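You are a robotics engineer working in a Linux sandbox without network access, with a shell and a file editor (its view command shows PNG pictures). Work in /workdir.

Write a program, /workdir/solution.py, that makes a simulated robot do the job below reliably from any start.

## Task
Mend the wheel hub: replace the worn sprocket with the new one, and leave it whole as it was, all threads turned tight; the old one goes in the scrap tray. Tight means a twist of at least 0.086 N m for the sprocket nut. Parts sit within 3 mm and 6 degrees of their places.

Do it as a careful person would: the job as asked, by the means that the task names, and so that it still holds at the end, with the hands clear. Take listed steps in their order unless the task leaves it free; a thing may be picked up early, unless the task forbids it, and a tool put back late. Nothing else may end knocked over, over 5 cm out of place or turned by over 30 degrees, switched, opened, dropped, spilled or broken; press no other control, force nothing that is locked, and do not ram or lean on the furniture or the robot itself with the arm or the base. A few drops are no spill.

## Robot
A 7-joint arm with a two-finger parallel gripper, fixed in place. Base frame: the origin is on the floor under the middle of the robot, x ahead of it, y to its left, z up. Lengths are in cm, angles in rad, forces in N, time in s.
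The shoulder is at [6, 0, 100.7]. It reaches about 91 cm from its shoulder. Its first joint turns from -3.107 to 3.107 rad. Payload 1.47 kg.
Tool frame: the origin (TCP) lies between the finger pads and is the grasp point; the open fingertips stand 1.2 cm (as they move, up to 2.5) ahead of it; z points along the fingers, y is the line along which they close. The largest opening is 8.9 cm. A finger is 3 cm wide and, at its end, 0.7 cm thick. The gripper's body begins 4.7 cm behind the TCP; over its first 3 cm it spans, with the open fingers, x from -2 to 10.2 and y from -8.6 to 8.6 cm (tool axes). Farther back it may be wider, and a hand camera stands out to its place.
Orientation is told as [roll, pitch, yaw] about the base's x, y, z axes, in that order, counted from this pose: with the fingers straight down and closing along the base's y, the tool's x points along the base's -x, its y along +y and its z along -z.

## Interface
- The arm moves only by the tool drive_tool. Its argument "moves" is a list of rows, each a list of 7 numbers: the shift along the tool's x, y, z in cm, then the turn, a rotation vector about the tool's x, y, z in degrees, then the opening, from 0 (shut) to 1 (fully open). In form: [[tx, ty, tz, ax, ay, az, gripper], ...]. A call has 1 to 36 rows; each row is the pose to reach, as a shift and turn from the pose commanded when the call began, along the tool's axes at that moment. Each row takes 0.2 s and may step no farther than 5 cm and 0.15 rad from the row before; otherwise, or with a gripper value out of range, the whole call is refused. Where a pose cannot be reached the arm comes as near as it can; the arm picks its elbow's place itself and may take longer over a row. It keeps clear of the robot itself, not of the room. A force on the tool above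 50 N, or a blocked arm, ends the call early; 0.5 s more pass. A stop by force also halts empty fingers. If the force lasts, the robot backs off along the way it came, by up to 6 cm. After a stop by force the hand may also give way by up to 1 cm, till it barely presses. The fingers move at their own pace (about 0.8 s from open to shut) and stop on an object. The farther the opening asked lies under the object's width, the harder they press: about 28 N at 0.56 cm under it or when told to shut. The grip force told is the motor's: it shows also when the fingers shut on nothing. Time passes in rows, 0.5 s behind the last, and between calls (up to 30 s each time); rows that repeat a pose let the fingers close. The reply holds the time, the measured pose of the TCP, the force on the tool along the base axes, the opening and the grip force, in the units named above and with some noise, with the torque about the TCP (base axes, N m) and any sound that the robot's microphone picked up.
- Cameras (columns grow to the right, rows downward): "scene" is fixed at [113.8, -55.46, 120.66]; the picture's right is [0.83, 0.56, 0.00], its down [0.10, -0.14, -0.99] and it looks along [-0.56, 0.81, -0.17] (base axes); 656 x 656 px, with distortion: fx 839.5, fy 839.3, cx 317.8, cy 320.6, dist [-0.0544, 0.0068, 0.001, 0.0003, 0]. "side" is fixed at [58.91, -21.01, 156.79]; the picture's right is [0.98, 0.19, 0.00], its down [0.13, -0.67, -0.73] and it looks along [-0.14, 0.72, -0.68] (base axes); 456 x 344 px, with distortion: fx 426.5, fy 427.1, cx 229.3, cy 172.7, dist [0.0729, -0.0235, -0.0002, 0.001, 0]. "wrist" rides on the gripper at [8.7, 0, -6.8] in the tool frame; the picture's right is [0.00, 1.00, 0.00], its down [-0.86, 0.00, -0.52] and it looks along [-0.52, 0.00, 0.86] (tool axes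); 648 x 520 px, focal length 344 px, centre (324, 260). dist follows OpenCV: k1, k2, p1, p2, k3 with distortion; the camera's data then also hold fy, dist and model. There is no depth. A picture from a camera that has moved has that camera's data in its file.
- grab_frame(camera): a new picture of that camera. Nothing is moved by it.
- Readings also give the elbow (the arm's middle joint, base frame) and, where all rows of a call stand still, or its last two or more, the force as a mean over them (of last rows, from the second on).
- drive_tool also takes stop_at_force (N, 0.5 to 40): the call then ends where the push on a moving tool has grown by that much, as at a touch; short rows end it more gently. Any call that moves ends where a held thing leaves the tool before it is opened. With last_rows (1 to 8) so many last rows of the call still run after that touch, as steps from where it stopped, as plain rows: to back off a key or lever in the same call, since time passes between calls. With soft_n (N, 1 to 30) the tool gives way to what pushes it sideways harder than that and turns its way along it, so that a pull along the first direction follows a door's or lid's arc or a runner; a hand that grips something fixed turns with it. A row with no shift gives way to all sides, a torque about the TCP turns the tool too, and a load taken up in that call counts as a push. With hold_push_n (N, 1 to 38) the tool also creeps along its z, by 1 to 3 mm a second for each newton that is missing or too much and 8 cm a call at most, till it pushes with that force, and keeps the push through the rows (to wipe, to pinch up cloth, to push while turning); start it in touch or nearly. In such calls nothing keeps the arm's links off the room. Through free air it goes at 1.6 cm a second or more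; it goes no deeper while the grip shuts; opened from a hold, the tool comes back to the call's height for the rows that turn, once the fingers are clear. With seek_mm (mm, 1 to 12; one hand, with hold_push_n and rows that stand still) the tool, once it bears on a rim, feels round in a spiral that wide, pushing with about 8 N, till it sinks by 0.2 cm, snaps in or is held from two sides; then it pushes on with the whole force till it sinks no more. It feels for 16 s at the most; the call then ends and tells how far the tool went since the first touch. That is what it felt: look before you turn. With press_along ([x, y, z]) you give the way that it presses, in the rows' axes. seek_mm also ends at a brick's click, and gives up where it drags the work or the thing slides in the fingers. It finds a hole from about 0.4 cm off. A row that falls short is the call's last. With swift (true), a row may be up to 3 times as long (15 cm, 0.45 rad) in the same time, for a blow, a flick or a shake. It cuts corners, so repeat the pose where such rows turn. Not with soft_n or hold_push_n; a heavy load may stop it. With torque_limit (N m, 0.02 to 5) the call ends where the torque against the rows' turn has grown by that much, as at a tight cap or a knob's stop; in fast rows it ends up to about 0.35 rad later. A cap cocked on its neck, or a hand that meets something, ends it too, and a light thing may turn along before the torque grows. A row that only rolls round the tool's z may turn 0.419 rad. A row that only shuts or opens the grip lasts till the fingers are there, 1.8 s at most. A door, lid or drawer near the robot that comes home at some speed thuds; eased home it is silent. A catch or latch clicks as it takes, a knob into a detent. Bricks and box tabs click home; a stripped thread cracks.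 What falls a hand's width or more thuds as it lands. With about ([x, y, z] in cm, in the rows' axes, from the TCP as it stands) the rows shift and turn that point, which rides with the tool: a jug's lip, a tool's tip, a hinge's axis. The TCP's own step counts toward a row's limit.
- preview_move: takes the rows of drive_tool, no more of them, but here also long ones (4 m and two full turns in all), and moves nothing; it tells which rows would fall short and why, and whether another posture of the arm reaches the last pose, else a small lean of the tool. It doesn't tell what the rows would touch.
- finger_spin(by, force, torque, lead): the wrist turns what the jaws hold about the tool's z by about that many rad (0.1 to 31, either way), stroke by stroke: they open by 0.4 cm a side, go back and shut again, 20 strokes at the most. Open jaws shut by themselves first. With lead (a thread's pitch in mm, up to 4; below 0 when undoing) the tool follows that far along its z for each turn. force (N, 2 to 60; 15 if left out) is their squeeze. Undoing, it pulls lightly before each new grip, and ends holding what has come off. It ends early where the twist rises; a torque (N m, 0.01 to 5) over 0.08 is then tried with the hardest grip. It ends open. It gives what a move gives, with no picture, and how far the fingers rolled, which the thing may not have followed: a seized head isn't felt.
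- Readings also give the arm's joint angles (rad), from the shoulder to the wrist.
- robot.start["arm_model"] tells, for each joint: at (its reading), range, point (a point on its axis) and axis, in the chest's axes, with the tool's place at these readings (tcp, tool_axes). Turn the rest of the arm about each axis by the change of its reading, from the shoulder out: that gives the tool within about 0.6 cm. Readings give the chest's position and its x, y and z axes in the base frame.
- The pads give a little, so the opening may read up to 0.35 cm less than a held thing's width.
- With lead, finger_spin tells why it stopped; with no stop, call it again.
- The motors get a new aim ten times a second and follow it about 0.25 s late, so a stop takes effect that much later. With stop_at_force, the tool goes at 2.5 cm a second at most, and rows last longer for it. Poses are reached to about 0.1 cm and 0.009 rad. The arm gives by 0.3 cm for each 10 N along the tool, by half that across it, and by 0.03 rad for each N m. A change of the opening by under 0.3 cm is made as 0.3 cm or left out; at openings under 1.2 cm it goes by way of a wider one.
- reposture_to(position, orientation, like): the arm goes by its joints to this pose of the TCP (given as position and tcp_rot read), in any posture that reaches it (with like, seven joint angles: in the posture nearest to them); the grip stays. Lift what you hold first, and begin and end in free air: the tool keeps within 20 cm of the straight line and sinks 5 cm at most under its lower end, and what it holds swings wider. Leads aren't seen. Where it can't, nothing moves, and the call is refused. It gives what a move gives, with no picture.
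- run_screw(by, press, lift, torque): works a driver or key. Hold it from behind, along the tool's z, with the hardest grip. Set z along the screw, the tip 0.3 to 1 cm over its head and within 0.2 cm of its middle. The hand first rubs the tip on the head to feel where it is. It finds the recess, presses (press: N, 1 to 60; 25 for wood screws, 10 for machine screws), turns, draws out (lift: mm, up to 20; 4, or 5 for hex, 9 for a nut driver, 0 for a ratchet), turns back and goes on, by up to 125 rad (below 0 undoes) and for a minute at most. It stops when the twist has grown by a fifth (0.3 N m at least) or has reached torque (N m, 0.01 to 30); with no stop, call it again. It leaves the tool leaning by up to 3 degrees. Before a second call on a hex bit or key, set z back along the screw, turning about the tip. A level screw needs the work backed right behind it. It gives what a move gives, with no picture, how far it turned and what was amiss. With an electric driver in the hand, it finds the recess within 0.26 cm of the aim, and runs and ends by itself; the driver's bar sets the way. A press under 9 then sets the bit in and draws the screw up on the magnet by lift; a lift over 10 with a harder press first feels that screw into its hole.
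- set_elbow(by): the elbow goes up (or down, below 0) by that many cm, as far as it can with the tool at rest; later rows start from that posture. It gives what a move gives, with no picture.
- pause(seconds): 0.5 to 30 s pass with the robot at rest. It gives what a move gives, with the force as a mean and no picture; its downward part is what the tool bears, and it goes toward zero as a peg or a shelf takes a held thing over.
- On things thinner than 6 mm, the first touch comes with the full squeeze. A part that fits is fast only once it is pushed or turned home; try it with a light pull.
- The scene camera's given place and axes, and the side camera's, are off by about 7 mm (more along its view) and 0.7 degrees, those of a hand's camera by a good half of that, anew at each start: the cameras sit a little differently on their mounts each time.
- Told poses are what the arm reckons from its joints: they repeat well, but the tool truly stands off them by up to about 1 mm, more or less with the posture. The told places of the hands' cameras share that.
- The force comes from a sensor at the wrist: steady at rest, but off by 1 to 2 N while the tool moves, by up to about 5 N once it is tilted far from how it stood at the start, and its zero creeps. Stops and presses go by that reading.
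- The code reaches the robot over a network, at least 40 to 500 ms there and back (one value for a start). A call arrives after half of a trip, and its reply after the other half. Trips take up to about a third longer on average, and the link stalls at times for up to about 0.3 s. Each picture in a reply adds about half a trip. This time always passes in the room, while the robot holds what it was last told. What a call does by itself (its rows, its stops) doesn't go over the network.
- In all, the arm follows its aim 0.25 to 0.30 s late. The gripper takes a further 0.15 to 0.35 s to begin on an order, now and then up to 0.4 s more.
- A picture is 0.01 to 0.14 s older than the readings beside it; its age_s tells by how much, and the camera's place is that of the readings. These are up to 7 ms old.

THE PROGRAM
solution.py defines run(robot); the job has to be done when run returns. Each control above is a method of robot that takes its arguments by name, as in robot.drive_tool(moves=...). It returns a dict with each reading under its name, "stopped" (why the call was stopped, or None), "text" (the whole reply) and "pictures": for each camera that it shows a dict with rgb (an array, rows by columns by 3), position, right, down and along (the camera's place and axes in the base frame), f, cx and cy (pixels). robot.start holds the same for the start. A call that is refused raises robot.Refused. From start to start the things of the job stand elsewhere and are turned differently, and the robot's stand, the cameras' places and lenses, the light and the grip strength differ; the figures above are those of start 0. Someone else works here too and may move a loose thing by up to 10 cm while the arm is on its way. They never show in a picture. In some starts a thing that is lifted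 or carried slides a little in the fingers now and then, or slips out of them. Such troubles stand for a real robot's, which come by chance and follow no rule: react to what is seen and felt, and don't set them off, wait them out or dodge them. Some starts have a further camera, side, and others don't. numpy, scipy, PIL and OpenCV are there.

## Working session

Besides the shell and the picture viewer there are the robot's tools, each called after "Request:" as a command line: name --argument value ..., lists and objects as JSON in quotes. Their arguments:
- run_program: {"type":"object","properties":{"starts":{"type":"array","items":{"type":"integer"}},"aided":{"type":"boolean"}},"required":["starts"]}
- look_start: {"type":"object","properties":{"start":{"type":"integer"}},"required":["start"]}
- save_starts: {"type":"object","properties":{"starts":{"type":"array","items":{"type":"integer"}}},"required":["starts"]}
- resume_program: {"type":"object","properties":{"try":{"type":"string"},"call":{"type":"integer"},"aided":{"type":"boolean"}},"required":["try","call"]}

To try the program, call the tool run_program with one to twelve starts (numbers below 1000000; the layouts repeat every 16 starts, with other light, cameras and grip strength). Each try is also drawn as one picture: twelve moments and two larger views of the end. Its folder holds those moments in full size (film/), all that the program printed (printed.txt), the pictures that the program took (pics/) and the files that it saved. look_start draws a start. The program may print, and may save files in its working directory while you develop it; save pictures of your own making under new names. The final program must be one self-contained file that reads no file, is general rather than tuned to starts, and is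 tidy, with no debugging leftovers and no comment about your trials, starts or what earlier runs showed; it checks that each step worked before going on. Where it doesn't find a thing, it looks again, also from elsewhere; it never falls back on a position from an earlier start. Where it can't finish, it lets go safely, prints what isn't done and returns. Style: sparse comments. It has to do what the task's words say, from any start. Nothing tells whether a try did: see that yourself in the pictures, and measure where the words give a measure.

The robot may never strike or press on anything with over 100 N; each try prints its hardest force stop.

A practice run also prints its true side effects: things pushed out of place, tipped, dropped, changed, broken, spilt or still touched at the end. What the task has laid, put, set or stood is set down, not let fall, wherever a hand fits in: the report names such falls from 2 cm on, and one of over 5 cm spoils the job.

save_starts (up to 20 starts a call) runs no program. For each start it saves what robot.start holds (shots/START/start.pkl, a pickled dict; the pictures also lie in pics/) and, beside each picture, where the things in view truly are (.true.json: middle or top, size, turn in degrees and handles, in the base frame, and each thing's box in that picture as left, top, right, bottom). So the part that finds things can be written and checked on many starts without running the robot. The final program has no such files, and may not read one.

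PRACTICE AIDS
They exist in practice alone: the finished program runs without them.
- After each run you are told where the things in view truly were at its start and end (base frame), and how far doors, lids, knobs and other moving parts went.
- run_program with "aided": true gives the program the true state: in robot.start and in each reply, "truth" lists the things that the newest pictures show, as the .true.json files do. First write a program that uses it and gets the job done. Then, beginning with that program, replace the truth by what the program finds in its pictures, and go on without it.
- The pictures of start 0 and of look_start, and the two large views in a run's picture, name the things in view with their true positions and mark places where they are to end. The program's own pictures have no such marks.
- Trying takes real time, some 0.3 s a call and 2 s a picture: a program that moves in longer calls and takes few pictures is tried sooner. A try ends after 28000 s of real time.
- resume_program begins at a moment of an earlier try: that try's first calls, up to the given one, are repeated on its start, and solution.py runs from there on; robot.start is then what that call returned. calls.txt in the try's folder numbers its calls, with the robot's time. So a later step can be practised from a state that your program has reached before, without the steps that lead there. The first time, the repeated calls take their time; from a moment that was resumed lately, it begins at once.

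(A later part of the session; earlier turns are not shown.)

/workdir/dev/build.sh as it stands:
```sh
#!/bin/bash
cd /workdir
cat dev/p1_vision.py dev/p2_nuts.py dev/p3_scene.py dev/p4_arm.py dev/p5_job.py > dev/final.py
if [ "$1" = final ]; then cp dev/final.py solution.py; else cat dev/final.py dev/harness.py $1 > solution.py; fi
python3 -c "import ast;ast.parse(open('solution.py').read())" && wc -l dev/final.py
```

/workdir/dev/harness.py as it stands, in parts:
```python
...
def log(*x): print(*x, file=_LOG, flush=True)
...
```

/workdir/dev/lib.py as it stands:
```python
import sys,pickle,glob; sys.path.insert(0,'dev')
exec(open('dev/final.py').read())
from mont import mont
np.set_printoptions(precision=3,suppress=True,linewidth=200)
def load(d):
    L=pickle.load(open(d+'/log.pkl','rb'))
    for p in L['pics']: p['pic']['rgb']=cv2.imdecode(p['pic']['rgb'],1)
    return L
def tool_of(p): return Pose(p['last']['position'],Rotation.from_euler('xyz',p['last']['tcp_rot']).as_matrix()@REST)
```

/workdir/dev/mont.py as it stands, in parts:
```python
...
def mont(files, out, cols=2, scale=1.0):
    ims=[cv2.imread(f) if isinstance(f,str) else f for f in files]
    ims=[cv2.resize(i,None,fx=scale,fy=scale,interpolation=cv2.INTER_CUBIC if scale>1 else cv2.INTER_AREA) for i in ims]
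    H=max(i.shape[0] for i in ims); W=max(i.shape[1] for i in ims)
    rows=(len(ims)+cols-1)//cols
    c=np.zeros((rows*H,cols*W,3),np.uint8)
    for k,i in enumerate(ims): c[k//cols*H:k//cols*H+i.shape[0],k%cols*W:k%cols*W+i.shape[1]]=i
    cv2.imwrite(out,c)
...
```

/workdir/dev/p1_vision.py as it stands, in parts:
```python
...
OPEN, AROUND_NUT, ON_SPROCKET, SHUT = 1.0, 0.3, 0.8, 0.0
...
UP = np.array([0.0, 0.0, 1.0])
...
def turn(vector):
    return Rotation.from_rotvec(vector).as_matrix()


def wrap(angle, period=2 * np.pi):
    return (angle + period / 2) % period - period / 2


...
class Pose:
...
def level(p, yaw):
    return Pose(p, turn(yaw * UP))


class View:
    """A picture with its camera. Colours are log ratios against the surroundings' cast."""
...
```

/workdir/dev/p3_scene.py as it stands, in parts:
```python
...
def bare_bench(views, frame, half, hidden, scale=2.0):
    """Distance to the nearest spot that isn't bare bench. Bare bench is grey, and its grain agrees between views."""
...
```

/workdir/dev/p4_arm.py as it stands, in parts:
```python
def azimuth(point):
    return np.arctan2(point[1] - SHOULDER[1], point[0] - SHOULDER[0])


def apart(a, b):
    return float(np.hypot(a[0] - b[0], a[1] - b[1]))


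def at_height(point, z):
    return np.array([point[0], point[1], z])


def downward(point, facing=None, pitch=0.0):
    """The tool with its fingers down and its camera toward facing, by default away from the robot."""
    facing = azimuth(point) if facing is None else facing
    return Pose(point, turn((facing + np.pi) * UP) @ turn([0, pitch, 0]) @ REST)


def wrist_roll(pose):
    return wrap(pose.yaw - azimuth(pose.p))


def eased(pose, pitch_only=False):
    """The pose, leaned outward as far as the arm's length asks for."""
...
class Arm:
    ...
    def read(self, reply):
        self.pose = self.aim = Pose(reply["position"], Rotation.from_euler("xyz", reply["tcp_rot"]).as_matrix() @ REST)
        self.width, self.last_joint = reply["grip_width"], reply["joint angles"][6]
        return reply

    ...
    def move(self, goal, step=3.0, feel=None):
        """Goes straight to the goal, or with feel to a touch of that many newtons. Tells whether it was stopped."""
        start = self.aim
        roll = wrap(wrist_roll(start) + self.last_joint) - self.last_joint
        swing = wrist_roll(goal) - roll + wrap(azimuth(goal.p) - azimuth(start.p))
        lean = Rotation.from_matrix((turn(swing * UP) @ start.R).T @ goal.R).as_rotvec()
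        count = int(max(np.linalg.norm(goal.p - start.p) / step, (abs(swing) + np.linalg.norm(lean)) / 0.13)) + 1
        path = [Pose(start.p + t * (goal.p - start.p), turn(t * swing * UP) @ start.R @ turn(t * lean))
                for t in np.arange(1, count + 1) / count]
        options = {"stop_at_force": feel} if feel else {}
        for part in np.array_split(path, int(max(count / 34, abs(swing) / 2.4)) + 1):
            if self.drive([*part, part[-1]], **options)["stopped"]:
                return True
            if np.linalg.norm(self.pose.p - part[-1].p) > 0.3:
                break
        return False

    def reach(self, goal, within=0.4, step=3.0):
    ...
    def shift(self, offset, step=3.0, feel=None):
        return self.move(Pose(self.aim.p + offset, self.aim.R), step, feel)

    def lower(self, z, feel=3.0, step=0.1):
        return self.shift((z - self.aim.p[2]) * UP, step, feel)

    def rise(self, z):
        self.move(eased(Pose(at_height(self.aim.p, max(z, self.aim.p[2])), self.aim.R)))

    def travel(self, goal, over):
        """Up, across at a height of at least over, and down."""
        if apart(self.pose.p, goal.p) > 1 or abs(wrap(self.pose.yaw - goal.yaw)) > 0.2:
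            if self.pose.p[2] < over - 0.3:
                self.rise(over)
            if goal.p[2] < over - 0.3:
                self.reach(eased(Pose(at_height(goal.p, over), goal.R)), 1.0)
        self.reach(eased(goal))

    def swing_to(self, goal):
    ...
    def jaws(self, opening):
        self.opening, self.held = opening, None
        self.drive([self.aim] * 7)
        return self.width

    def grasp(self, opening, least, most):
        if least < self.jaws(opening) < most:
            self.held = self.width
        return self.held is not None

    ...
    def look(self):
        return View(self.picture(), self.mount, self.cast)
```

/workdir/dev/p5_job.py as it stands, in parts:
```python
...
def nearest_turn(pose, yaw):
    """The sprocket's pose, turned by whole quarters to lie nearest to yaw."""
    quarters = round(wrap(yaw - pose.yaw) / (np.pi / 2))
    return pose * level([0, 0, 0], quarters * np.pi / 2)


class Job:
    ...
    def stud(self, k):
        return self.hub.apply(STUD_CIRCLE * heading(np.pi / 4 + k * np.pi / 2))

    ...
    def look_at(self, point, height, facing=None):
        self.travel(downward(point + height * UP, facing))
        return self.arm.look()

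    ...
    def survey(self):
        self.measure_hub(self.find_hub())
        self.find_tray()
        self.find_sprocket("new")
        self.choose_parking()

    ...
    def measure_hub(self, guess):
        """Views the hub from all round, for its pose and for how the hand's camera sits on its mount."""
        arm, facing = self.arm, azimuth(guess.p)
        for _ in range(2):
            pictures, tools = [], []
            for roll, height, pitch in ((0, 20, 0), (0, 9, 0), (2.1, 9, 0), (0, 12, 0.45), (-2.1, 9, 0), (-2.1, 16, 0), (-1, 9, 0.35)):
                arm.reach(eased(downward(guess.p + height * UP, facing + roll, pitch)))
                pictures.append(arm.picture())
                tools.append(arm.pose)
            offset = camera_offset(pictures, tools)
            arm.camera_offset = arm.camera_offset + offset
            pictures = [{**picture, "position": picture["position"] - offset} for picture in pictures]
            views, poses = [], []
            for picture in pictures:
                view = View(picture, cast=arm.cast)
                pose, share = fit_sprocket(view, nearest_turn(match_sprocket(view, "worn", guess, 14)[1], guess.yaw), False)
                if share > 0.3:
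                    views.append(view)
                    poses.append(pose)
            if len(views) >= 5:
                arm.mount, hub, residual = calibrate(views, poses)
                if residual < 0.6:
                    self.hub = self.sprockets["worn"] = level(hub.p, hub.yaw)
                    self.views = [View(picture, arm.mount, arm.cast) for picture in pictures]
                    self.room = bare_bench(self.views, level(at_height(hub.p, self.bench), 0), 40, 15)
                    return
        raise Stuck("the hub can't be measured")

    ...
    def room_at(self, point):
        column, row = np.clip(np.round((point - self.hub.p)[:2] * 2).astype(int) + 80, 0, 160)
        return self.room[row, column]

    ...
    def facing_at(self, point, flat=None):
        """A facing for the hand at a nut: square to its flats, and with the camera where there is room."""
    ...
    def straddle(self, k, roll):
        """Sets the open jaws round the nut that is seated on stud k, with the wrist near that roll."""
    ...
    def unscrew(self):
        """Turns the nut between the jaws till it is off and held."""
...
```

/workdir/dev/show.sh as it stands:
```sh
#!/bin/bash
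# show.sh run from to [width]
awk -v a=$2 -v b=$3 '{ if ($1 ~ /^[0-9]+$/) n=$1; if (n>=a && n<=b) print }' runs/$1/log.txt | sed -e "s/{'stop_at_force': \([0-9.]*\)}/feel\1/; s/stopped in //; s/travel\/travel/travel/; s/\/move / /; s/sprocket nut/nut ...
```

View /workdir/runs/013_start204/film.png

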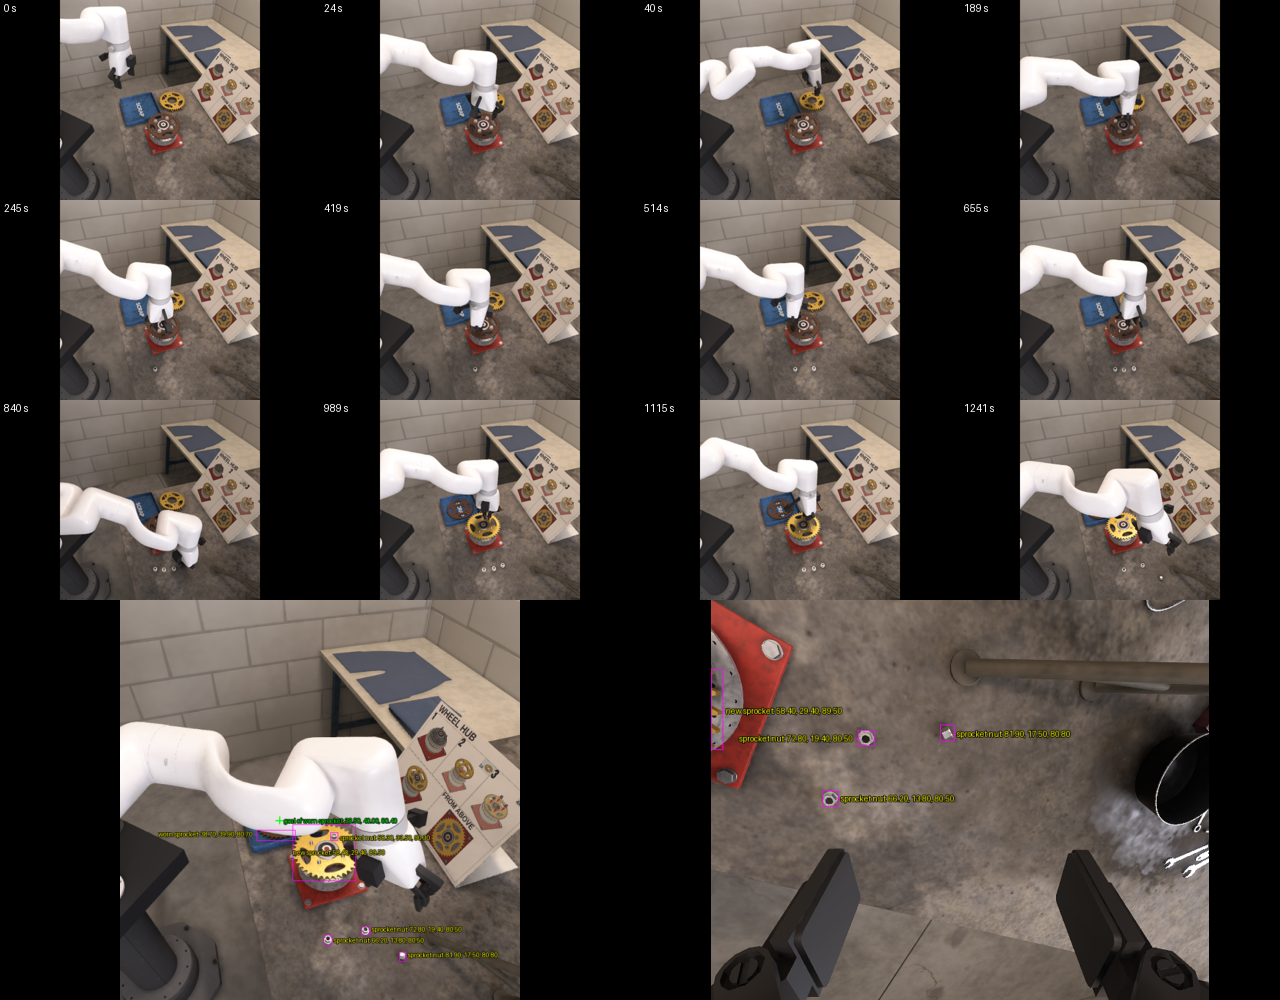

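```bash
cd /workdir; dev/show.sh 013_start204 231 300 230; grep -n "left the" runs/*/log.txt | cut -c1-220
```

```text
 231 fit_nut/f/run_down/spin t=1175.4 p=[58.28, 33.49, 92.67] r=[-0.011, -0.031, 0.887] F=[-0.2, 0.81, 0.22] Tz=-0.01 w=2.12 j7=2.745 {'by': 31, 'torque': 0.11, 'lead': 1.25} {'fingers rolled': 15.708}  
 232 fit_nut/f/run_down/spin t=1199.4 p=[58.26, 33.45, 92.62] r=[-0.028, 0.017, 2.616] F=[-0.26, 0.71, 0.15] Tz=-0.01 w=2.12 j7=1.108 {'by': 31, 'torque': 0.11, 'lead': 1.25} {'fingers rolled': 2.304}  STOP the twist at the wrist 
     == run_down () -> True
 233 fit_nuts/fit_nut/jaws t=1201.8 p=[58.26, 33.45, 92.62] r=[-0.028, 0.017, 2.616] F=[-0.25, 0.71, 0.13] Tz=-0.01 w=2.64 j7=1.108    
 234 fit_nuts/fit_nut/shift t=1203.8 p=[58.26, 33.43, 95.13] r=[-0.03, 0.017, 2.616] F=[-0.3, 0.6, 0.0] Tz=-0.02 w=2.64 j7=1.108    
 235 travel/reach t=1206.0 p=[69.94, 16.26, 96.08] r=[0.002, 0.002, -2.894] F=[0.0, 0.6, 0.4] Tz=-0.01 w=8.88 j7=0.031    
 236 PIC#48 find_nut/lookouts/look_at/look
         match_nuts ((0.85, [72.824 19.463 80.991], 0.03), (0.81, [66.262 13.851 80.991], 0.23), (0.80, [69.971 16.312 80.991], -0.02))
         match_nuts ()
     == find_nut (2) -> ([69.971 16.312 80.991], -0.02)
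 237 travel/reach t=1208.3 p=[69.9, 16.33, 95.3] r=[0.0, 0.001, 3.126] F=[-0.1, 0.6, 0.4] Tz=-0.01 w=2.64 j7=0.283    
 238 travel/reach t=1210.0 p=[70.02, 16.25, 84.59] r=[0.0, 0.001, 3.126] F=[-0.1, 0.8, 0.1] Tz=0.0 w=2.64 j7=0.284    
 239 PIC#49 f/pick_nut/nut_below/look
        TRUTH nut [76.5, 16.9, 80.5] y142.0 t0
         match_nuts ()
 240 travel/rise t=1211.7 p=[70.02, 16.31, 95.35] r=[0.0, 0.002, 3.119] F=[0.0, 0.7, 0.3] Tz=-0.01 w=8.84 j7=0.288    
 241 travel/reach t=1213.1 p=[69.96, 16.33, 96.03] r=[0.0, 0.004, -2.89] F=[0.0, 0.6, 0.1] Tz=-0.02 w=8.84 j7=0.028    
 242 PIC#50 find_nut/lookouts/look_at/look
        TRUTH nut [77.5, 17.0, 80.5] y142.0 t0
         match_nuts ((0.84, [72.824 19.462 80.991], 0.03), (0.81, [66.252 13.845 80.991], 0.25), (0.72, [77.543 16.979 80.991], -0.16))
         match_nuts ()
     == find_nut (2) -> ([77.543 16.979 80.991], -0.16)
 243 travel/reach t=1217.8 p=[77.5, 16.92, 95.26] r=[0.188, -0.026, -1.21] F=[-0.5, 0.5, -0.1] Tz=-0.02 w=2.6 j7=-1.606    
 244 travel/reach t=1219.4 p=[77.53, 16.98, 84.55] r=[0.105, -0.014, -1.209] F=[-0.3, 0.6, 0.0] Tz=-0.02 w=2.6 j7=-1.602    
 245 PIC#51 f/pick_nut/nut_below/look
         match_nuts ((0.92, [77.547 16.988 80.991], -0.14))
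 246 f/pick_nut/reach t=1220.5 p=[77.44, 16.94, 84.3] r=[0.058, -0.009, -1.211] F=[-0.6, 0.7, -0.6] Tz=-0.01 w=2.6 j7=-1.646   {'out of reach, approached as far as the arm can': 'row 1 (row 1: the arm is stretched; short by 0.3 cm
 247 f/pick_nut/reach t=1221.3 p=[77.41, 16.94, 84.28] r=[0.058, -0.009, -1.211] F=[-0.1, 0.6, 0.0] Tz=0.0 w=2.6 j7=-1.646   {'out of reach, approached as far as the arm can': 'row 1 (row 1: the arm is stretched; short by 0.3 cm a
 248 f/pick_nut/reach t=1222.1 p=[77.41, 16.94, 84.28] r=[0.058, -0.009, -1.211] F=[-0.1, 0.7, -0.1] Tz=0.0 w=2.6 j7=-1.646   {'out of reach, approached as far as the arm can': 'row 1 (row 1: the arm is stretched; short by 0.3 cm 
 249 f/pick_nut/reach t=1222.9 p=[77.41, 16.94, 84.28] r=[0.058, -0.009, -1.211] F=[-0.1, 0.7, 0.0] Tz=0.0 w=2.6 j7=-1.646   {'out of reach, approached as far as the arm can': 'row 1 (row 1: the arm is stretched; short by 0.3 cm a
 250 f/pick_nut/reach t=1223.7 p=[77.41, 16.94, 84.28] r=[0.058, -0.009, -1.211] F=[-0.1, 0.7, -0.2] Tz=0.0 w=2.6 j7=-1.646   {'out of reach, approached as far as the arm can': 'row 1 (row 1: the arm is stretched; short by 0.3 cm 
 251 pick_nut/lower/shift t=1226.1 p=[77.42, 16.91, 82.69] r=[0.058, -0.009, -1.211] F=[-0.2, 0.7, 0.3] Tz=-0.01 w=2.6 j7=-1.641 feel3.0   
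 252 f/pick_nut/grasp/jaws t=1228.5 p=[77.43, 16.9, 82.71] r=[0.058, -0.009, -1.211] F=[-0.21, 0.65, 0.27] Tz=-0.01 w=1.32 j7=-1.641    
 253 PIC#52 f/pick_nut/nut_below/look
        TRUTH nut [77.5, 17.0, 80.6] y141.0 t3
         match_nuts ((0.88, [77.574 16.951 80.991], -0.16))
     == pick_nut (2) -> [0.012 0.053 1.725]
 254 travel/rise t=1230.7 p=[77.42, 16.91, 95.26] r=[0.185, -0.026, -1.213] F=[-0.4, 0.6, 0.0] Tz=-0.03 w=0.0 j7=-1.646    STOP row 6: the held thing left the tool
     !! start_nut (2,) Slipped()
 255 fit_nuts/jaws t=1233.1 p=[77.42, 16.92, 95.28] r=[0.185, -0.026, -1.213] F=[-0.49, 0.57, 0.01] Tz=-0.02 w=2.68 j7=-1.646    
 256 fit_nuts/shift t=1234.3 p=[77.44, 16.96, 98.32] r=[0.187, -0.026, -1.213] F=[-0.4, 0.6, 0.0] Tz=-0.04 w=2.68 j7=-1.656    
 257 travel/reach t=1235.9 p=[77.25, 16.88, 97.95] r=[0.167, -0.007, -1.372] F=[-0.4, 0.5, 0.2] Tz=-0.01 w=8.88 j7=-1.513   {'out of reach, approached as far as the arm can': 'row 2 (row 2: the arm is stretched; short by 0.2 cm an
 258 travel/reach t=1236.7 p=[77.15, 16.85, 97.91] r=[0.165, 0.002, -1.424] F=[-0.4, 0.7, 0.3] Tz=-0.03 w=8.88 j7=-1.475   {'out of reach, approached as far as the arm can': 'row 1 (row 1: the arm is stretched; short by 0.1 cm and
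 259 travel/reach t=1237.8 p=[76.97, 16.77, 97.61] r=[0.152, 0.015, -1.534] F=[-0.1, 0.5, -0.4] Tz=-0.02 w=8.88 j7=-1.368   {'out of reach, approached as far as the arm can': 'row 2 (row 2: the arm is stretched; short by 0.2 cm an
 260 travel/reach t=1238.8 p=[76.83, 16.76, 97.39] r=[0.14, 0.038, -1.686] F=[-0.2, 0.6, -0.2] Tz=-0.01 w=8.88 j7=-1.216   {'out of reach, approached as far as the arm can': 'row 2 (row 2: the arm is stretched; short by 0.2 cm and
 261 travel/reach t=1239.8 p=[76.65, 16.79, 97.21] r=[0.128, 0.052, -1.792] F=[-0.1, 0.6, -0.1] Tz=-0.02 w=8.88 j7=-1.115   {'out of reach, approached as far as the arm can': 'row 2 (row 2: the arm is stretched; short by 0.3 cm an
     !! find_nut (2,) Stuck("the arm can't get to where it has to")
     !! pick_nut (2,) Stuck("the arm can't get to where it has to")
 262 withdraw/rise t=1241.3 p=[76.61, 16.71, 104.84] r=[0.265, 0.115, -1.78] F=[-0.6, 0.6, -0.3] Tz=-0.04 w=8.88 j7=-1.115    
wall 1119.7219715118408 cpu 13.123006091 hub Pose([58.337 29.379 89.791], yaw 44.9, tilt 0.0) parking [array([62.57 , 12.399, 79.991]), array([66.485, 13.892, 79.991]), array([69.933, 16.273, 79.991]), array([72.716, 19.405, 79.99
runs/013_start204/log.txt:400: 254 travel/travel/rise/move t=1230.7 p=[77.42, 16.91, 95.26] r=[0.185, -0.026, -1.213] F=[-0.4, 0.6, 0.0] Tz=-0.03 w=0.0 j7=-1.646    STOP stopped in row 6: the held thing left the tool
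```

```bash
cd /workdir; for r in 205 206 207; do echo == $r; grep -n "held_sprocket (\|pick_nut (\|pick_sprocket (" runs/013_start$r/log.txt | cut -c1-150; done; grep -n "pick_sprocket" runs/013_start207/log.txt | tail -12 | cut -c1-220
```

```text
== 205
186:     == pick_sprocket (worn) -> None
192:     == held_sprocket () -> Pose([-0.051  0.028  0.503], yaw 0.0, tilt 0.2)
203:     == held_sprocket () -> Pose([-0.039  0.015  0.501], yaw 0.1, tilt 0.2)
239:     == pick_sprocket (new) -> None
245:     == held_sprocket () -> Pose([-0.045  0.005  0.943], yaw 0.0, tilt 1.8)
254:     == held_sprocket () -> Pose([-0.023 -0.036  0.918], yaw 0.1, tilt 1.8)
290:     == pick_nut (0) -> [-0.087  0.021  1.751]
337:     == pick_nut (2) -> [-0.015  0.027  1.791]
384:     == pick_nut (1) -> [-0.078 -0.007  1.751]
426:     == pick_nut (3) -> [-0.064  0.021  1.801]
== 206
181:     == pick_sprocket (worn) -> None
187:     == held_sprocket () -> Pose([0.012 0.029 0.5  ], yaw -0.1, tilt 0.2)
198:     == held_sprocket () -> Pose([0.001 0.059 0.518], yaw -0.1, tilt 0.2)
235:     == pick_sprocket (new) -> None
241:     == held_sprocket () -> Pose([0.012 0.025 0.875], yaw -0.1, tilt 0.2)
250:     == held_sprocket () -> Pose([0.008 0.06  0.874], yaw -0.1, tilt 0.1)
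286:     == pick_nut (0) -> [-0.05   0.032  1.733]
318:     == pick_nut (2) -> [-0.039  0.054  1.712]
354:     == pick_nut (1) -> [0.004 0.03  1.762]
387:     == pick_nut (1) -> [-0.006  0.052  1.793]
420:     == pick_nut (3) -> [-0.061  0.039  1.753]
== 207
179:     == pick_sprocket (worn) -> None
185:     == held_sprocket () -> Pose([-0.003  0.012  0.553], yaw -0.4, tilt 0.0)
196:     == held_sprocket () -> Pose([0.055 0.009 0.491], yaw -0.4, tilt 0.1)
232:     == pick_sprocket (new) -> None
238:     == held_sprocket () -> Pose([0.061 0.041 0.917], yaw -0.4, tilt 0.1)
247:     == held_sprocket () -> Pose([0.011 0.007 1.205], yaw -0.4, tilt 0.0)
277:     == pick_nut (0) -> [-0.044 -0.012  1.787]
312:     == pick_nut (2) -> [-0.051 -0.012  1.757]
357:     == pick_nut (1) -> [-0.056  0.006  1.738]
394:     == pick_nut (3) -> [-0.05   0.012  1.787]
173: 111 PIC#22 deliver/f/pick_sprocket/look
175: 112 f/pick_sprocket/reach/move t=872.8 p=[25.53, 47.01, 91.83] r=[0.0, -0.002, -1.562] F=[-0.6, 0.1, -0.1] Tz=0.0 w=8.88 j7=-0.314    
176: 113 deliver/f/pick_sprocket/move t=875.9 p=[25.51, 47.11, 90.3] r=[0.0, -0.002, -1.562] F=[-0.5, 0.4, 0.0] Tz=-0.01 w=8.88 j7=-0.304 {'stop_at_force': 3}   
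177: 114 f/pick_sprocket/grasp/jaws t=878.4 p=[25.51, 47.09, 90.34] r=[0.0, 0.0, -1.56] F=[-0.91, -0.49, 1.09] Tz=-0.02 w=8.24 j7=-0.305    
178: 115 f/pick_sprocket/shift/move t=881.7 p=[25.52, 47.07, 92.51] r=[0.0, -0.002, -1.562] F=[-0.4, 0.2, -5.8] Tz=-0.02 w=8.24 j7=-0.318 {'stop_at_force': 15}   
179:     == pick_sprocket (worn) -> None
226: 139 PIC#31 deliver/f/pick_sprocket/look
228: 140 f/pick_sprocket/reach/move t=918.2 p=[3.97, 60.56, 83.77] r=[-0.002, 0.0, -0.777] F=[-0.5, 0.3, -0.1] Tz=-0.01 w=8.88 j7=-0.431    
229: 141 deliver/f/pick_sprocket/move t=921.1 p=[3.96, 60.6, 82.43] r=[0.002, -0.002, -0.777] F=[-0.4, -0.3, 2.5] Tz=-0.04 w=8.88 j7=-0.421 {'stop_at_force': 3}   
230: 142 f/pick_sprocket/grasp/jaws t=924.0 p=[3.96, 60.66, 82.65] r=[0.004, 0.0, -0.777] F=[-0.05, -1.33, 5.54] Tz=0.02 w=8.28 j7=-0.422    
231: 143 f/pick_sprocket/shift/move t=927.3 p=[3.99, 60.6, 84.48] r=[0.002, -0.002, -0.777] F=[-0.5, 0.2, -5.9] Tz=-0.02 w=8.28 j7=-0.435 {'stop_at_force': 15}   
232:     == pick_sprocket (new) -> None
```

```bash
cd /workdir; ls shots/14 shots/14/pics; python3 -c "
import json
for t in json.load(open('shots/14/pics/000_scene.true.json')) if False else []: print(t)
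"; f=$(ls shots/14/pics/*.true.json | head -1); head -c 1800 $f; grep -n "PIC#" runs/013_start207/log.txt | cut -c1-100 | sed -n 20,40p
```

```text
shots/14:
pics
start.pkl

shots/14/pics:
000_scene.json
000_scene.png
000_scene.true.json
000_side.json
000_side.png
000_side.true.json
000_wrist.json
000_wrist.png
000_wrist.true.json
{"time_s": 0.0, "things": [{"name": "new sprocket", "centre": [60.5, 6.0, 81.5], "size": [15.8, 15.8, 0.6], "yaw": -45.0, "tilt": 0, "foot_top_z": [81.2, 81.8], "box": [179, 304, 313, 408]}, {"name": "sprocket nut", "centre": [49.9, -18.4, 90.3], "size": [1.7, 1.7, 1.0], "yaw": -90.0, "tilt": 0, "foot_top_z": [89.8, 90.8], "box": [430, 224, 444, 238]}, {"name": "sprocket nut", "centre": [49.9, -12.6, 90.3], "size": [1.7, 1.7, 1.0], "yaw": -90.0, "tilt": 0, "foot_top_z": [89.8, 90.8], "box": [404, 248, 418, 263]}, {"name": "sprocket nut", "centre": [44.1, -12.6, 90.3], "size": [1.7, 1.7, 1.0], "yaw": -90.0, "tilt": 0, "foot_top_z": [89.8, 90.8], "box": [445, 268, 460, 284]}, {"name": "sprocket nut", "centre": [44.1, -18.4, 90.3], "size": [1.7, 1.7, 1.0], "yaw": -90.0, "tilt": 0, "foot_top_z": [89.8, 90.8], "box": [471, 243, 485, 257]}, {"name": "worn sprocket", "centre": [47.0, -15.5, 89.5], "size": [15.8, 15.8, 0.6], "yaw": -90.0, "tilt": 0, "foot_top_z": [89.2, 89.8], "box": [379, 213, 511, 306]}, {"name": "scrap tray", "top": [40.5, 6.0, 80.4], "size": [19.0, 19.0], "yaw": -90.0}, {"name": "scrap tray", "centre": [40.5, 6.0, 81.5], "size": [20.0, 20.0, 3.0], "yaw": -90.0, "tilt": 0, "foot_top_z": [80.0, 83.0], "box": [257, 338, 505, 557]}, {"name": "sprocket rest", "centre": [60.5, 6.0, 80.6], "size": [16.0, 6.8, 1.2], "yaw": -90.0, "tilt": 0, "foot_top_z": [80.0, 81.2], "box": [179, 305, 309, 416]}]}161: 104 PIC#19 find_tray/lookouts/look_at/look
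164: 106 PIC#20 find_sprocket/lookouts/look_at/look
167: 108 PIC#21 f/find_sprocket/look_at/look
173: 111 PIC#22 deliver/f/pick_sprocket/look
180: 116 PIC#23 carry/f/held_sprocket/look
189: 120 PIC#24 deliver/f/lay_in_tray/look
192: 121 PIC#25 lay_in_tray/f/held_sprocket/look
203: 127 PIC#26 find_sprocket/lookouts/look_at/look
207: 129 PIC#27 f/find_sprocket/look_at/look
212: 131 PIC#28 find_tray/lookouts/look_at/look
216: 133 PIC#29 find_sprocket/lookouts/look_at/look
219: 135 PIC#30 f/find_sprocket/look_at/look
226: 139 PIC#31 deliver/f/pick_sprocket/look
233: 144 PIC#32 carry/f/held_sprocket/look
242: 148 PIC#33 seat_on_hub/f/held_sprocket/look
255: 155 PIC#34 find_sprocket/lookouts/look_at/look
259: 157 PIC#35 f/find_sprocket/look_at/look
265: 159 PIC#36 find_nut/lookouts/look_at/look
270: 161 PIC#37 f/pick_nut/nut_below/look
275: 165 PIC#38 f/pick_nut/nut_below/look
281: 169 PIC#39 fit_nut/f/start_nut/look
```

```bash
cd /workdir; cat dev/mont.py; cat > /tmp/v.py <<'E'
exec(open('dev/lib.py').read())
L=load('runs/013_start207')
ims=[L['pics'][i]['pic']['rgb'] for i in (30,31,24,34)]
from PIL import Image
Image.fromarray(np.vstack([np.hstack(ims[:2]),np.hstack(ims[2:])])).save('pics/a.png')
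E
python3 /tmp/v.py
```

```text
import sys, cv2, numpy as np
def mont(files, out, cols=2, scale=1.0):
    ims=[cv2.imread(f) if isinstance(f,str) else f for f in files]
    ims=[cv2.resize(i,None,fx=scale,fy=scale,interpolation=cv2.INTER_CUBIC if scale>1 else cv2.INTER_AREA) for i in ims]
    H=max(i.shape[0] for i in ims); W=max(i.shape[1] for i in ims)
    rows=(len(ims)+cols-1)//cols
    c=np.zeros((rows*H,cols*W,3),np.uint8)
    for k,i in enumerate(ims): c[k//cols*H:k//cols*H+i.shape[0],k%cols*W:k%cols*W+i.shape[1]]=i
    cv2.imwrite(out,c)
if __name__=='__main__':
    mont(sys.argv[4:],sys.argv[1],int(sys.argv[2]),float(sys.argv[3]))
```

View /workdir/pics/a.png

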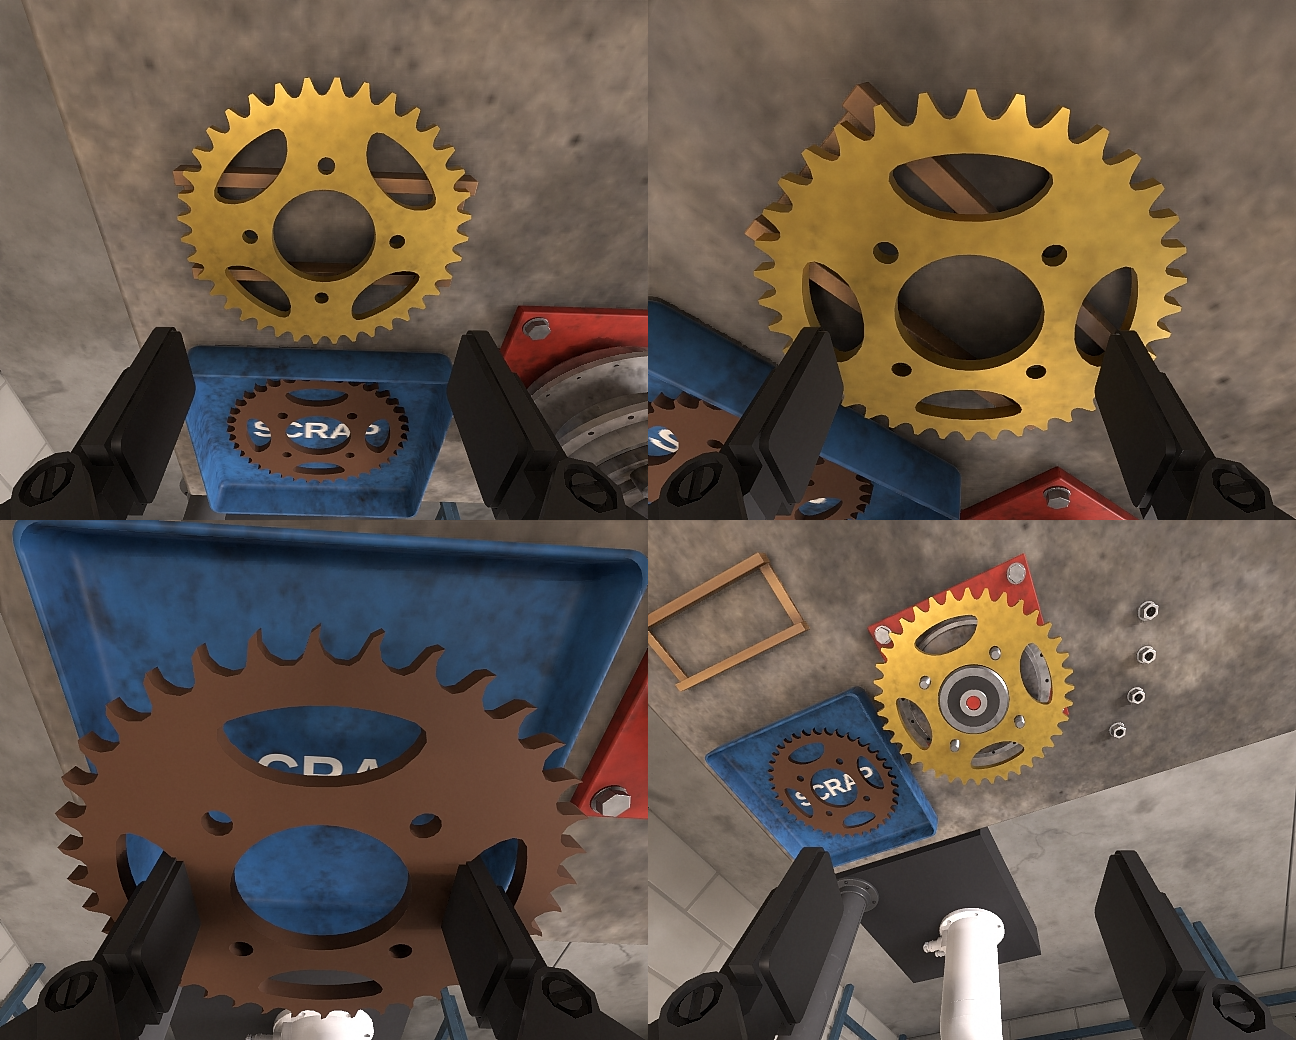

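```bash
cd /workdir; python3 - <<'E'
import re
s=open('dev/p4_arm.py').read()
s=s.replace('''def wrist_roll(pose):
    return wrap(pose.yaw - azimuth(pose.p))
''','''def leaning(pose):
    """The rotation vector that leans a plumb tool into the pose."""
    return np.cross(-UP, pose.R[:, 2]) / np.sinc(pose.tilt / np.pi)


def wrist_roll(pose):
    return wrap(Pose(pose.p, turn(-leaning(pose)) @ pose.R).yaw - azimuth(pose.p))
''')
a=s.index("        lean = Rotation.from_matrix((turn(swing")
b=s.index("        options = {\"stop_at_force\"")
s=s[:a]+'''        first, last, count = leaning(start), leaning(goal), 1
        while True:
            path = [eased(Pose(start.p + t * (goal.p - start.p), turn(first + t * (last - first)) @ turn(t * swing * UP) @ turn(-first) @ start.R))
                    for t in np.arange(1, count + 1) / count]
            strides = [Rotation.from_matrix(a.R.T @ b.R).magnitude() for a, b in zip([start] + path, path)]
            needed = max(np.linalg.norm(goal.p - start.p) / step, count * max(strides) / 0.135, abs(swing) / 0.135)
            if needed <= count or count > 300:
                break
            count = int(needed) + 1
'''+s[b:]
s=s.replace("self.move(eased(Pose(at_height(self.aim.p, max(z, self.aim.p[2])), self.aim.R)))","self.move(Pose(at_height(self.aim.p, max(z, self.aim.p[2])), self.aim.R))")
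s=s.replace("self.reach(eased(Pose(at_height(goal.p, over), goal.R)), 1.0)","self.reach(Pose(at_height(goal.p, over), goal.R), 1.0)")
s=s.replace("        self.reach(eased(goal))\n","        self.reach(goal)\n")
open('dev/p4_arm.py','w').write(s)
s=open('dev/p5_job.py').read()
s=s.replace("arm.reach(eased(downward(guess.p + height * UP, facing + roll, pitch)))","arm.reach(downward(guess.p + height * UP, facing + roll, pitch))")
open('dev/p5_job.py','w').write(s)
E
cat > /tmp/v.py <<'E'
exec(open('dev/lib.py').read())
import glob
rows=[]
for d in sorted(glob.glob('runs/01[23]*')):
    L=load(d); hub=Pose(*L['hub'])
    views=[View(p['pic'],L['mount'],L['cast']) for p in L['pics'] if 'measure_hub' in p['where']][:7]
    room=bare_bench(views,level(at_height(hub.p,hub.p[2]-9.8),0),40,15)
    m=(room>0).astype(np.uint8)
    c=cv2.morphologyEx(m,cv2.MORPH_CLOSE,cv2.getStructuringElement(cv2.MORPH_ELLIPSE,(7,7)))
    im=np.dstack([m*255,c*255,m*255]); rows.append(cv2.flip(im,0))
mont(rows,'pics/a.png',4,1.8)
E
dev/build.sh; python3 /tmp/v.py
```

```text
955 dev/final.py
```

View /workdir/pics/a.png

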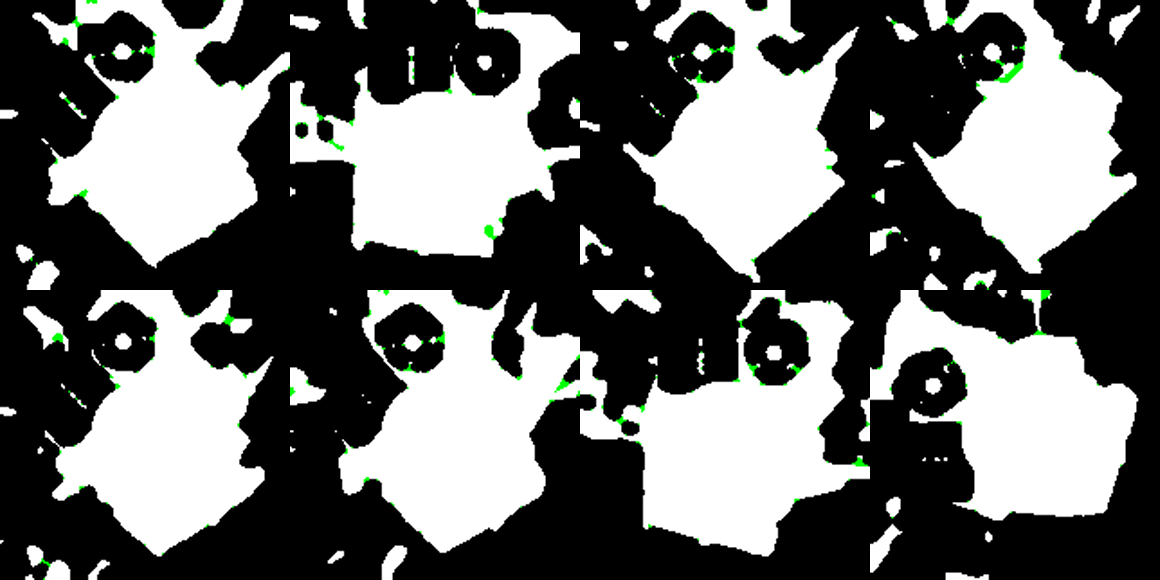

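```bash
cd /workdir; cat > dev/x_drop.py <<'E'

def _truth(job):
    return job.robot.pics[-1]['truth'] or []
def _loose(job, known):
    c = [t for t in _truth(job) if t['name'] == 'sprocket nut' and not any(np.linalg.norm(np.array(t['centre']) - p) < 0.4 for p in known)]
    return c[0] if c else None
def _exp(robot):
    job = Job(robot); arm = job.arm
    job.survey()
    rng = np.random.default_rng(int(abs(job.hub.p[0] * 1e5)))
    known = [job.stud(k) + 0.5 * UP for k in range(4)]
    pose = nearest_turn(job.hub, azimuth(job.hub.p))
    job.travel(pose * downward(2 * UP, 0)); arm.reach(pose * downward(2 * UP, 0), 0.06)
    arm.lower(job.top - 1.5); log('DEPTH', arm.pose.p[2] - job.top); arm.shift(5 * UP)
    order = sorted(range(4), key=lambda k: apart(job.stud(k), job.parking[1]))
    n = 0
    for k in order:
        job.straddle(k, -1.2); job.unscrew(); known[k] = np.zeros(3)
        while n < 12:
            n += 1
            spot = job.parking[1 + n % 2]; h = rng.uniform(3, 12.7); moving = n % 3 == 0
            if moving:
                a = downward(at_height(job.stud(k), job.top + 5.5)); job.travel(a)
                b = at_height(spot, job.top + 5.5); first = rng.integers(0, 4)
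                rows = [[*(arm.aim.R.T @ ((b - arm.aim.p) * t)).tolist(), 0, 0, 0, 0.0 if i < first else 0.35] for i, t in enumerate([.2, .4, .6, .8, 1, 1, 1])]
                arm.read(robot.drive_tool(moves=rows))
            else:
                job.travel(downward(spot + (h + 2.8) * UP))
            arm.jaws(OPEN)
            job.look_at(spot, 20); t = _loose(job, known)
            if not t:
                job.look_at(job.hub.p, 16); t = _loose(job, known)
            log('DROP', n, 'moving' if moving else round(h, 1), spot, t)
            if not t: break
            p = np.array(t['centre'])
            low = apart(p, job.hub.p) > 13 or p[2] > job.top
            job.look_at(p, 16)
            f0 = job.facing_at(p)
            for f in (0, 1.0, -1.0): job.look_at(p, 10 if low else 14, f0 + f)
            if not low or job.room_at(p) < 3:
                known.append(p); break
            arm.opening = 0.36
            job.look_at(p, 4.6, f0)
            arm.lower(p[2] + 1.9, step=0.2)
            if not arm.grasp(SHUT, 0.8, 2.0):
                arm.jaws(OPEN); arm.shift(4 * UP); arm.look(); t = _loose(job, known); known.append(np.array(t['centre']) if t else p); break
            arm.shift(2 * UP, 0.5); arm.look()
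        if n >= 12 or job.robot.last['clock'] > 800: break
    arm.rise(job.top + 12)
_run = _exp
E
dev/build.sh dev/x_drop.py
```

```text
955 dev/final.py
```

Request:
run_program --starts '[208,209,210,211]' --aided true

```text
start 208: the program ran to its end; ended at 901 s after 315 calls; force stops 0; side effects: none; picture: runs/014_start208/film.png
truly, at the start (base frame, cm): new sprocket middle [52.7, 54.1, 81.5], turned 0.0 degrees; sprocket nut middle [62.4, 29.4, 90.3], turned -45.0 degrees; sprocket nut middle [58.3, 33.5, 90.3], turned -45.0 degrees; sprocket nut middle [54.2, 29.4, 90.3], turned -45.0 degrees; sprocket nut middle [58.3, 25.3, 90.3], turned -45.0 degrees; worn sprocket middle [58.3, 29.4, 89.5], turned -45.0 degrees; scrap tray top [38.5, 40.0, 80.4], turned -45.0 degrees
truly, at the end (base frame, cm): new sprocket middle [52.7, 54.1, 81.5], turned 0.0 degrees; sprocket nut middle [66.1, 19.0, 80.5], turned 149.0 degrees; sprocket nut middle [58.3, 33.5, 90.3], turned -45.0 degrees; sprocket nut middle [54.2, 29.4, 90.3], turned -45.0 degrees; sprocket nut middle [63.3, 19.2, 80.5], turned -172.0 degrees; worn sprocket middle [58.3, 29.4, 89.5], turned -45.0 degrees; scrap tray top [38.5, 40.0, 80.4], turned -45.0 degrees; scrap tray middle [38.5, 40.0, 81.5], turned -45.0 degrees; sprocket rest middle [52.7, 54.1, 80.6], turned -45.0 degrees

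start 209: the program ran to its end; ended at 998 s after 257 calls; force stops 0; side effects: none; picture: runs/014_start209/film.png
truly, at the start (base frame, cm): new sprocket middle [60.5, 1.2, 81.5], turned -43.0 degrees; sprocket nut middle [49.9, -23.4, 90.3], turned -90.0 degrees; sprocket nut middle [49.9, -17.6, 90.3], turned -90.0 degrees; sprocket nut middle [44.1, -17.6, 90.3], turned -90.0 degrees; sprocket nut middle [44.1, -23.4, 90.3], turned -90.0 degrees; worn sprocket middle [47.0, -20.5, 89.5], turned -90.0 degrees; scrap tray top [40.5, 1.0, 80.4], turned -90.0 degrees; scrap tray middle [40.5, 1.0, 81.5], turned -90.0 degrees; sprocket rest middle [60.5, 1.2, 80.6], turned -88.0 degrees
truly, at the end (base frame, cm): new sprocket middle [60.5, 1.2, 81.5], turned -43.0 degrees; sprocket nut middle [45.2, -31.2, 80.7], turned -139.0 degrees; sprocket nut middle [49.9, -17.6, 90.3], turned -90.0 degrees; sprocket nut middle [35.5, -40.7, 80.5], turned 164.0 degrees; sprocket nut middle [45.8, -29.7, 80.8], turned -17.0 degrees; worn sprocket middle [47.0, -20.5, 89.5], turned -90.0 degrees; scrap tray top [40.5, 1.0, 80.4], turned -90.0 degrees; scrap tray middle [40.5, 1.0, 81.5], turned -90.0 degrees

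start 210: the program ran to its end; ended at 364 s after 83 calls; force stops 0; side effects: hub nut3 on the floor; picture: runs/014_start210/film.png
truly, at the start (base frame, cm): new sprocket middle [60.5, 11.0, 81.5], turned -45.0 degrees; sprocket nut middle [49.9, -13.4, 90.3], turned -90.0 degrees; sprocket nut middle [49.9, -7.6, 90.3], turned -90.0 degrees; sprocket nut middle [44.1, -7.6, 90.3], turned -90.0 degrees; sprocket nut middle [44.1, -13.4, 90.3], turned -90.0 degrees; worn sprocket middle [47.0, -10.5, 89.5], turned -90.0 degrees; scrap tray top [40.5, 11.0, 80.4], turned -90.0 degrees
truly, at the end (base frame, cm): new sprocket middle [60.5, 11.0, 81.5], turned -45.0 degrees; sprocket nut middle [49.9, -13.4, 90.3], turned -90.0 degrees; sprocket nut middle [49.9, -7.6, 90.3], turned -90.0 degrees; sprocket nut middle [44.1, -7.6, 90.3], turned -90.0 degrees; sprocket nut middle [-53.7, -40.7, 0.5], turned 151.0 degrees; worn sprocket middle [47.0, -10.5, 89.5], turned -90.0 degrees; scrap tray top [40.5, 11.0, 80.4], turned -90.0 degrees
ravel(goal, self.top + 5.5)
    ~~~~~~~~~~~~~~~^^^^^^^^^^^^^^^^^^^^^^
  File "solution.py", line 458, in travel
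    self.reach(goal)
    ~~~~~~~~~~^^^^^^
  File "solution.py", line 434, in reach
    if self.move(goal, step):
       ~~~~~~~~~^^^^^^^^^^^^
  File "solution.py", line 426, in move
    if self.drive([*part, part[-1]], **options)["stopped"]:
       ~~~~~~~~~~^^^^^^^^^^^^^^^^^^^^^^^^^^^^^^
  File "solution.py", line 401, in drive
    reply = self.read(self.robot.drive_tool(moves=rows, **options))
                      ~~~~~~~~~~~~~~~~~~~~~^^^^^^^^^^^^^^^^^^^^^^^
  File "solution.py", line 976, in call
    rep = fn(**kw); s.n += 1
           ~~~~~~~~~~~~^^
Refused: row 28 steps farther than a row can; nothing moved

start 211: the program ran to its end; ended at 1015 s after 232 calls; force stops 0; side effects: none; picture: runs/014_start211/film.png
truly, at the start (base frame, cm): new sprocket middle [56.2, 43.5, 81.5], turned 0.0 degrees; sprocket nut middle [66.0, 18.8, 90.3], turned -45.0 degrees; sprocket nut middle [61.9, 22.9, 90.3], turned -45.0 degrees; sprocket nut middle [57.8, 18.8, 90.3], turned -45.0 degrees; sprocket nut middle [61.9, 14.7, 90.3], turned -45.0 degrees; worn sprocket middle [61.9, 18.8, 89.5], turned -45.0 degrees; scrap tray top [42.1, 29.4, 80.4], turned -45.0 degrees; scrap tray middle [42.1, 29.4, 81.5], turned -45.0 degrees; sprocket rest middle [56.2, 43.5, 80.6], turned -45.0 degrees
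truly, at the end (base frame, cm): new sprocket middle [56.2, 43.5, 81.5], turned 0.0 degrees; sprocket nut middle [66.4, 15.4, 88.9], turned -136.0 degrees; sprocket nut middle [62.4, 10.5, 81.6], turned -163.0 degrees; sprocket nut middle [72.0, 11.6, 80.5], turned 133.0 degrees; sprocket nut middle [63.9, -7.2, 80.5], turned -162.0 degrees; worn sprocket middle [61.9, 18.8, 89.5], turned -45.0 degrees; scrap tray top [42.1, 29.4, 80.4], turned -45.0 degrees; scrap tray middle [42.1, 29.4, 81.5], turned -45.0 degrees; sprocket rest middle [56.2, 43.5, 80.6], turned -45.0 degrees
```

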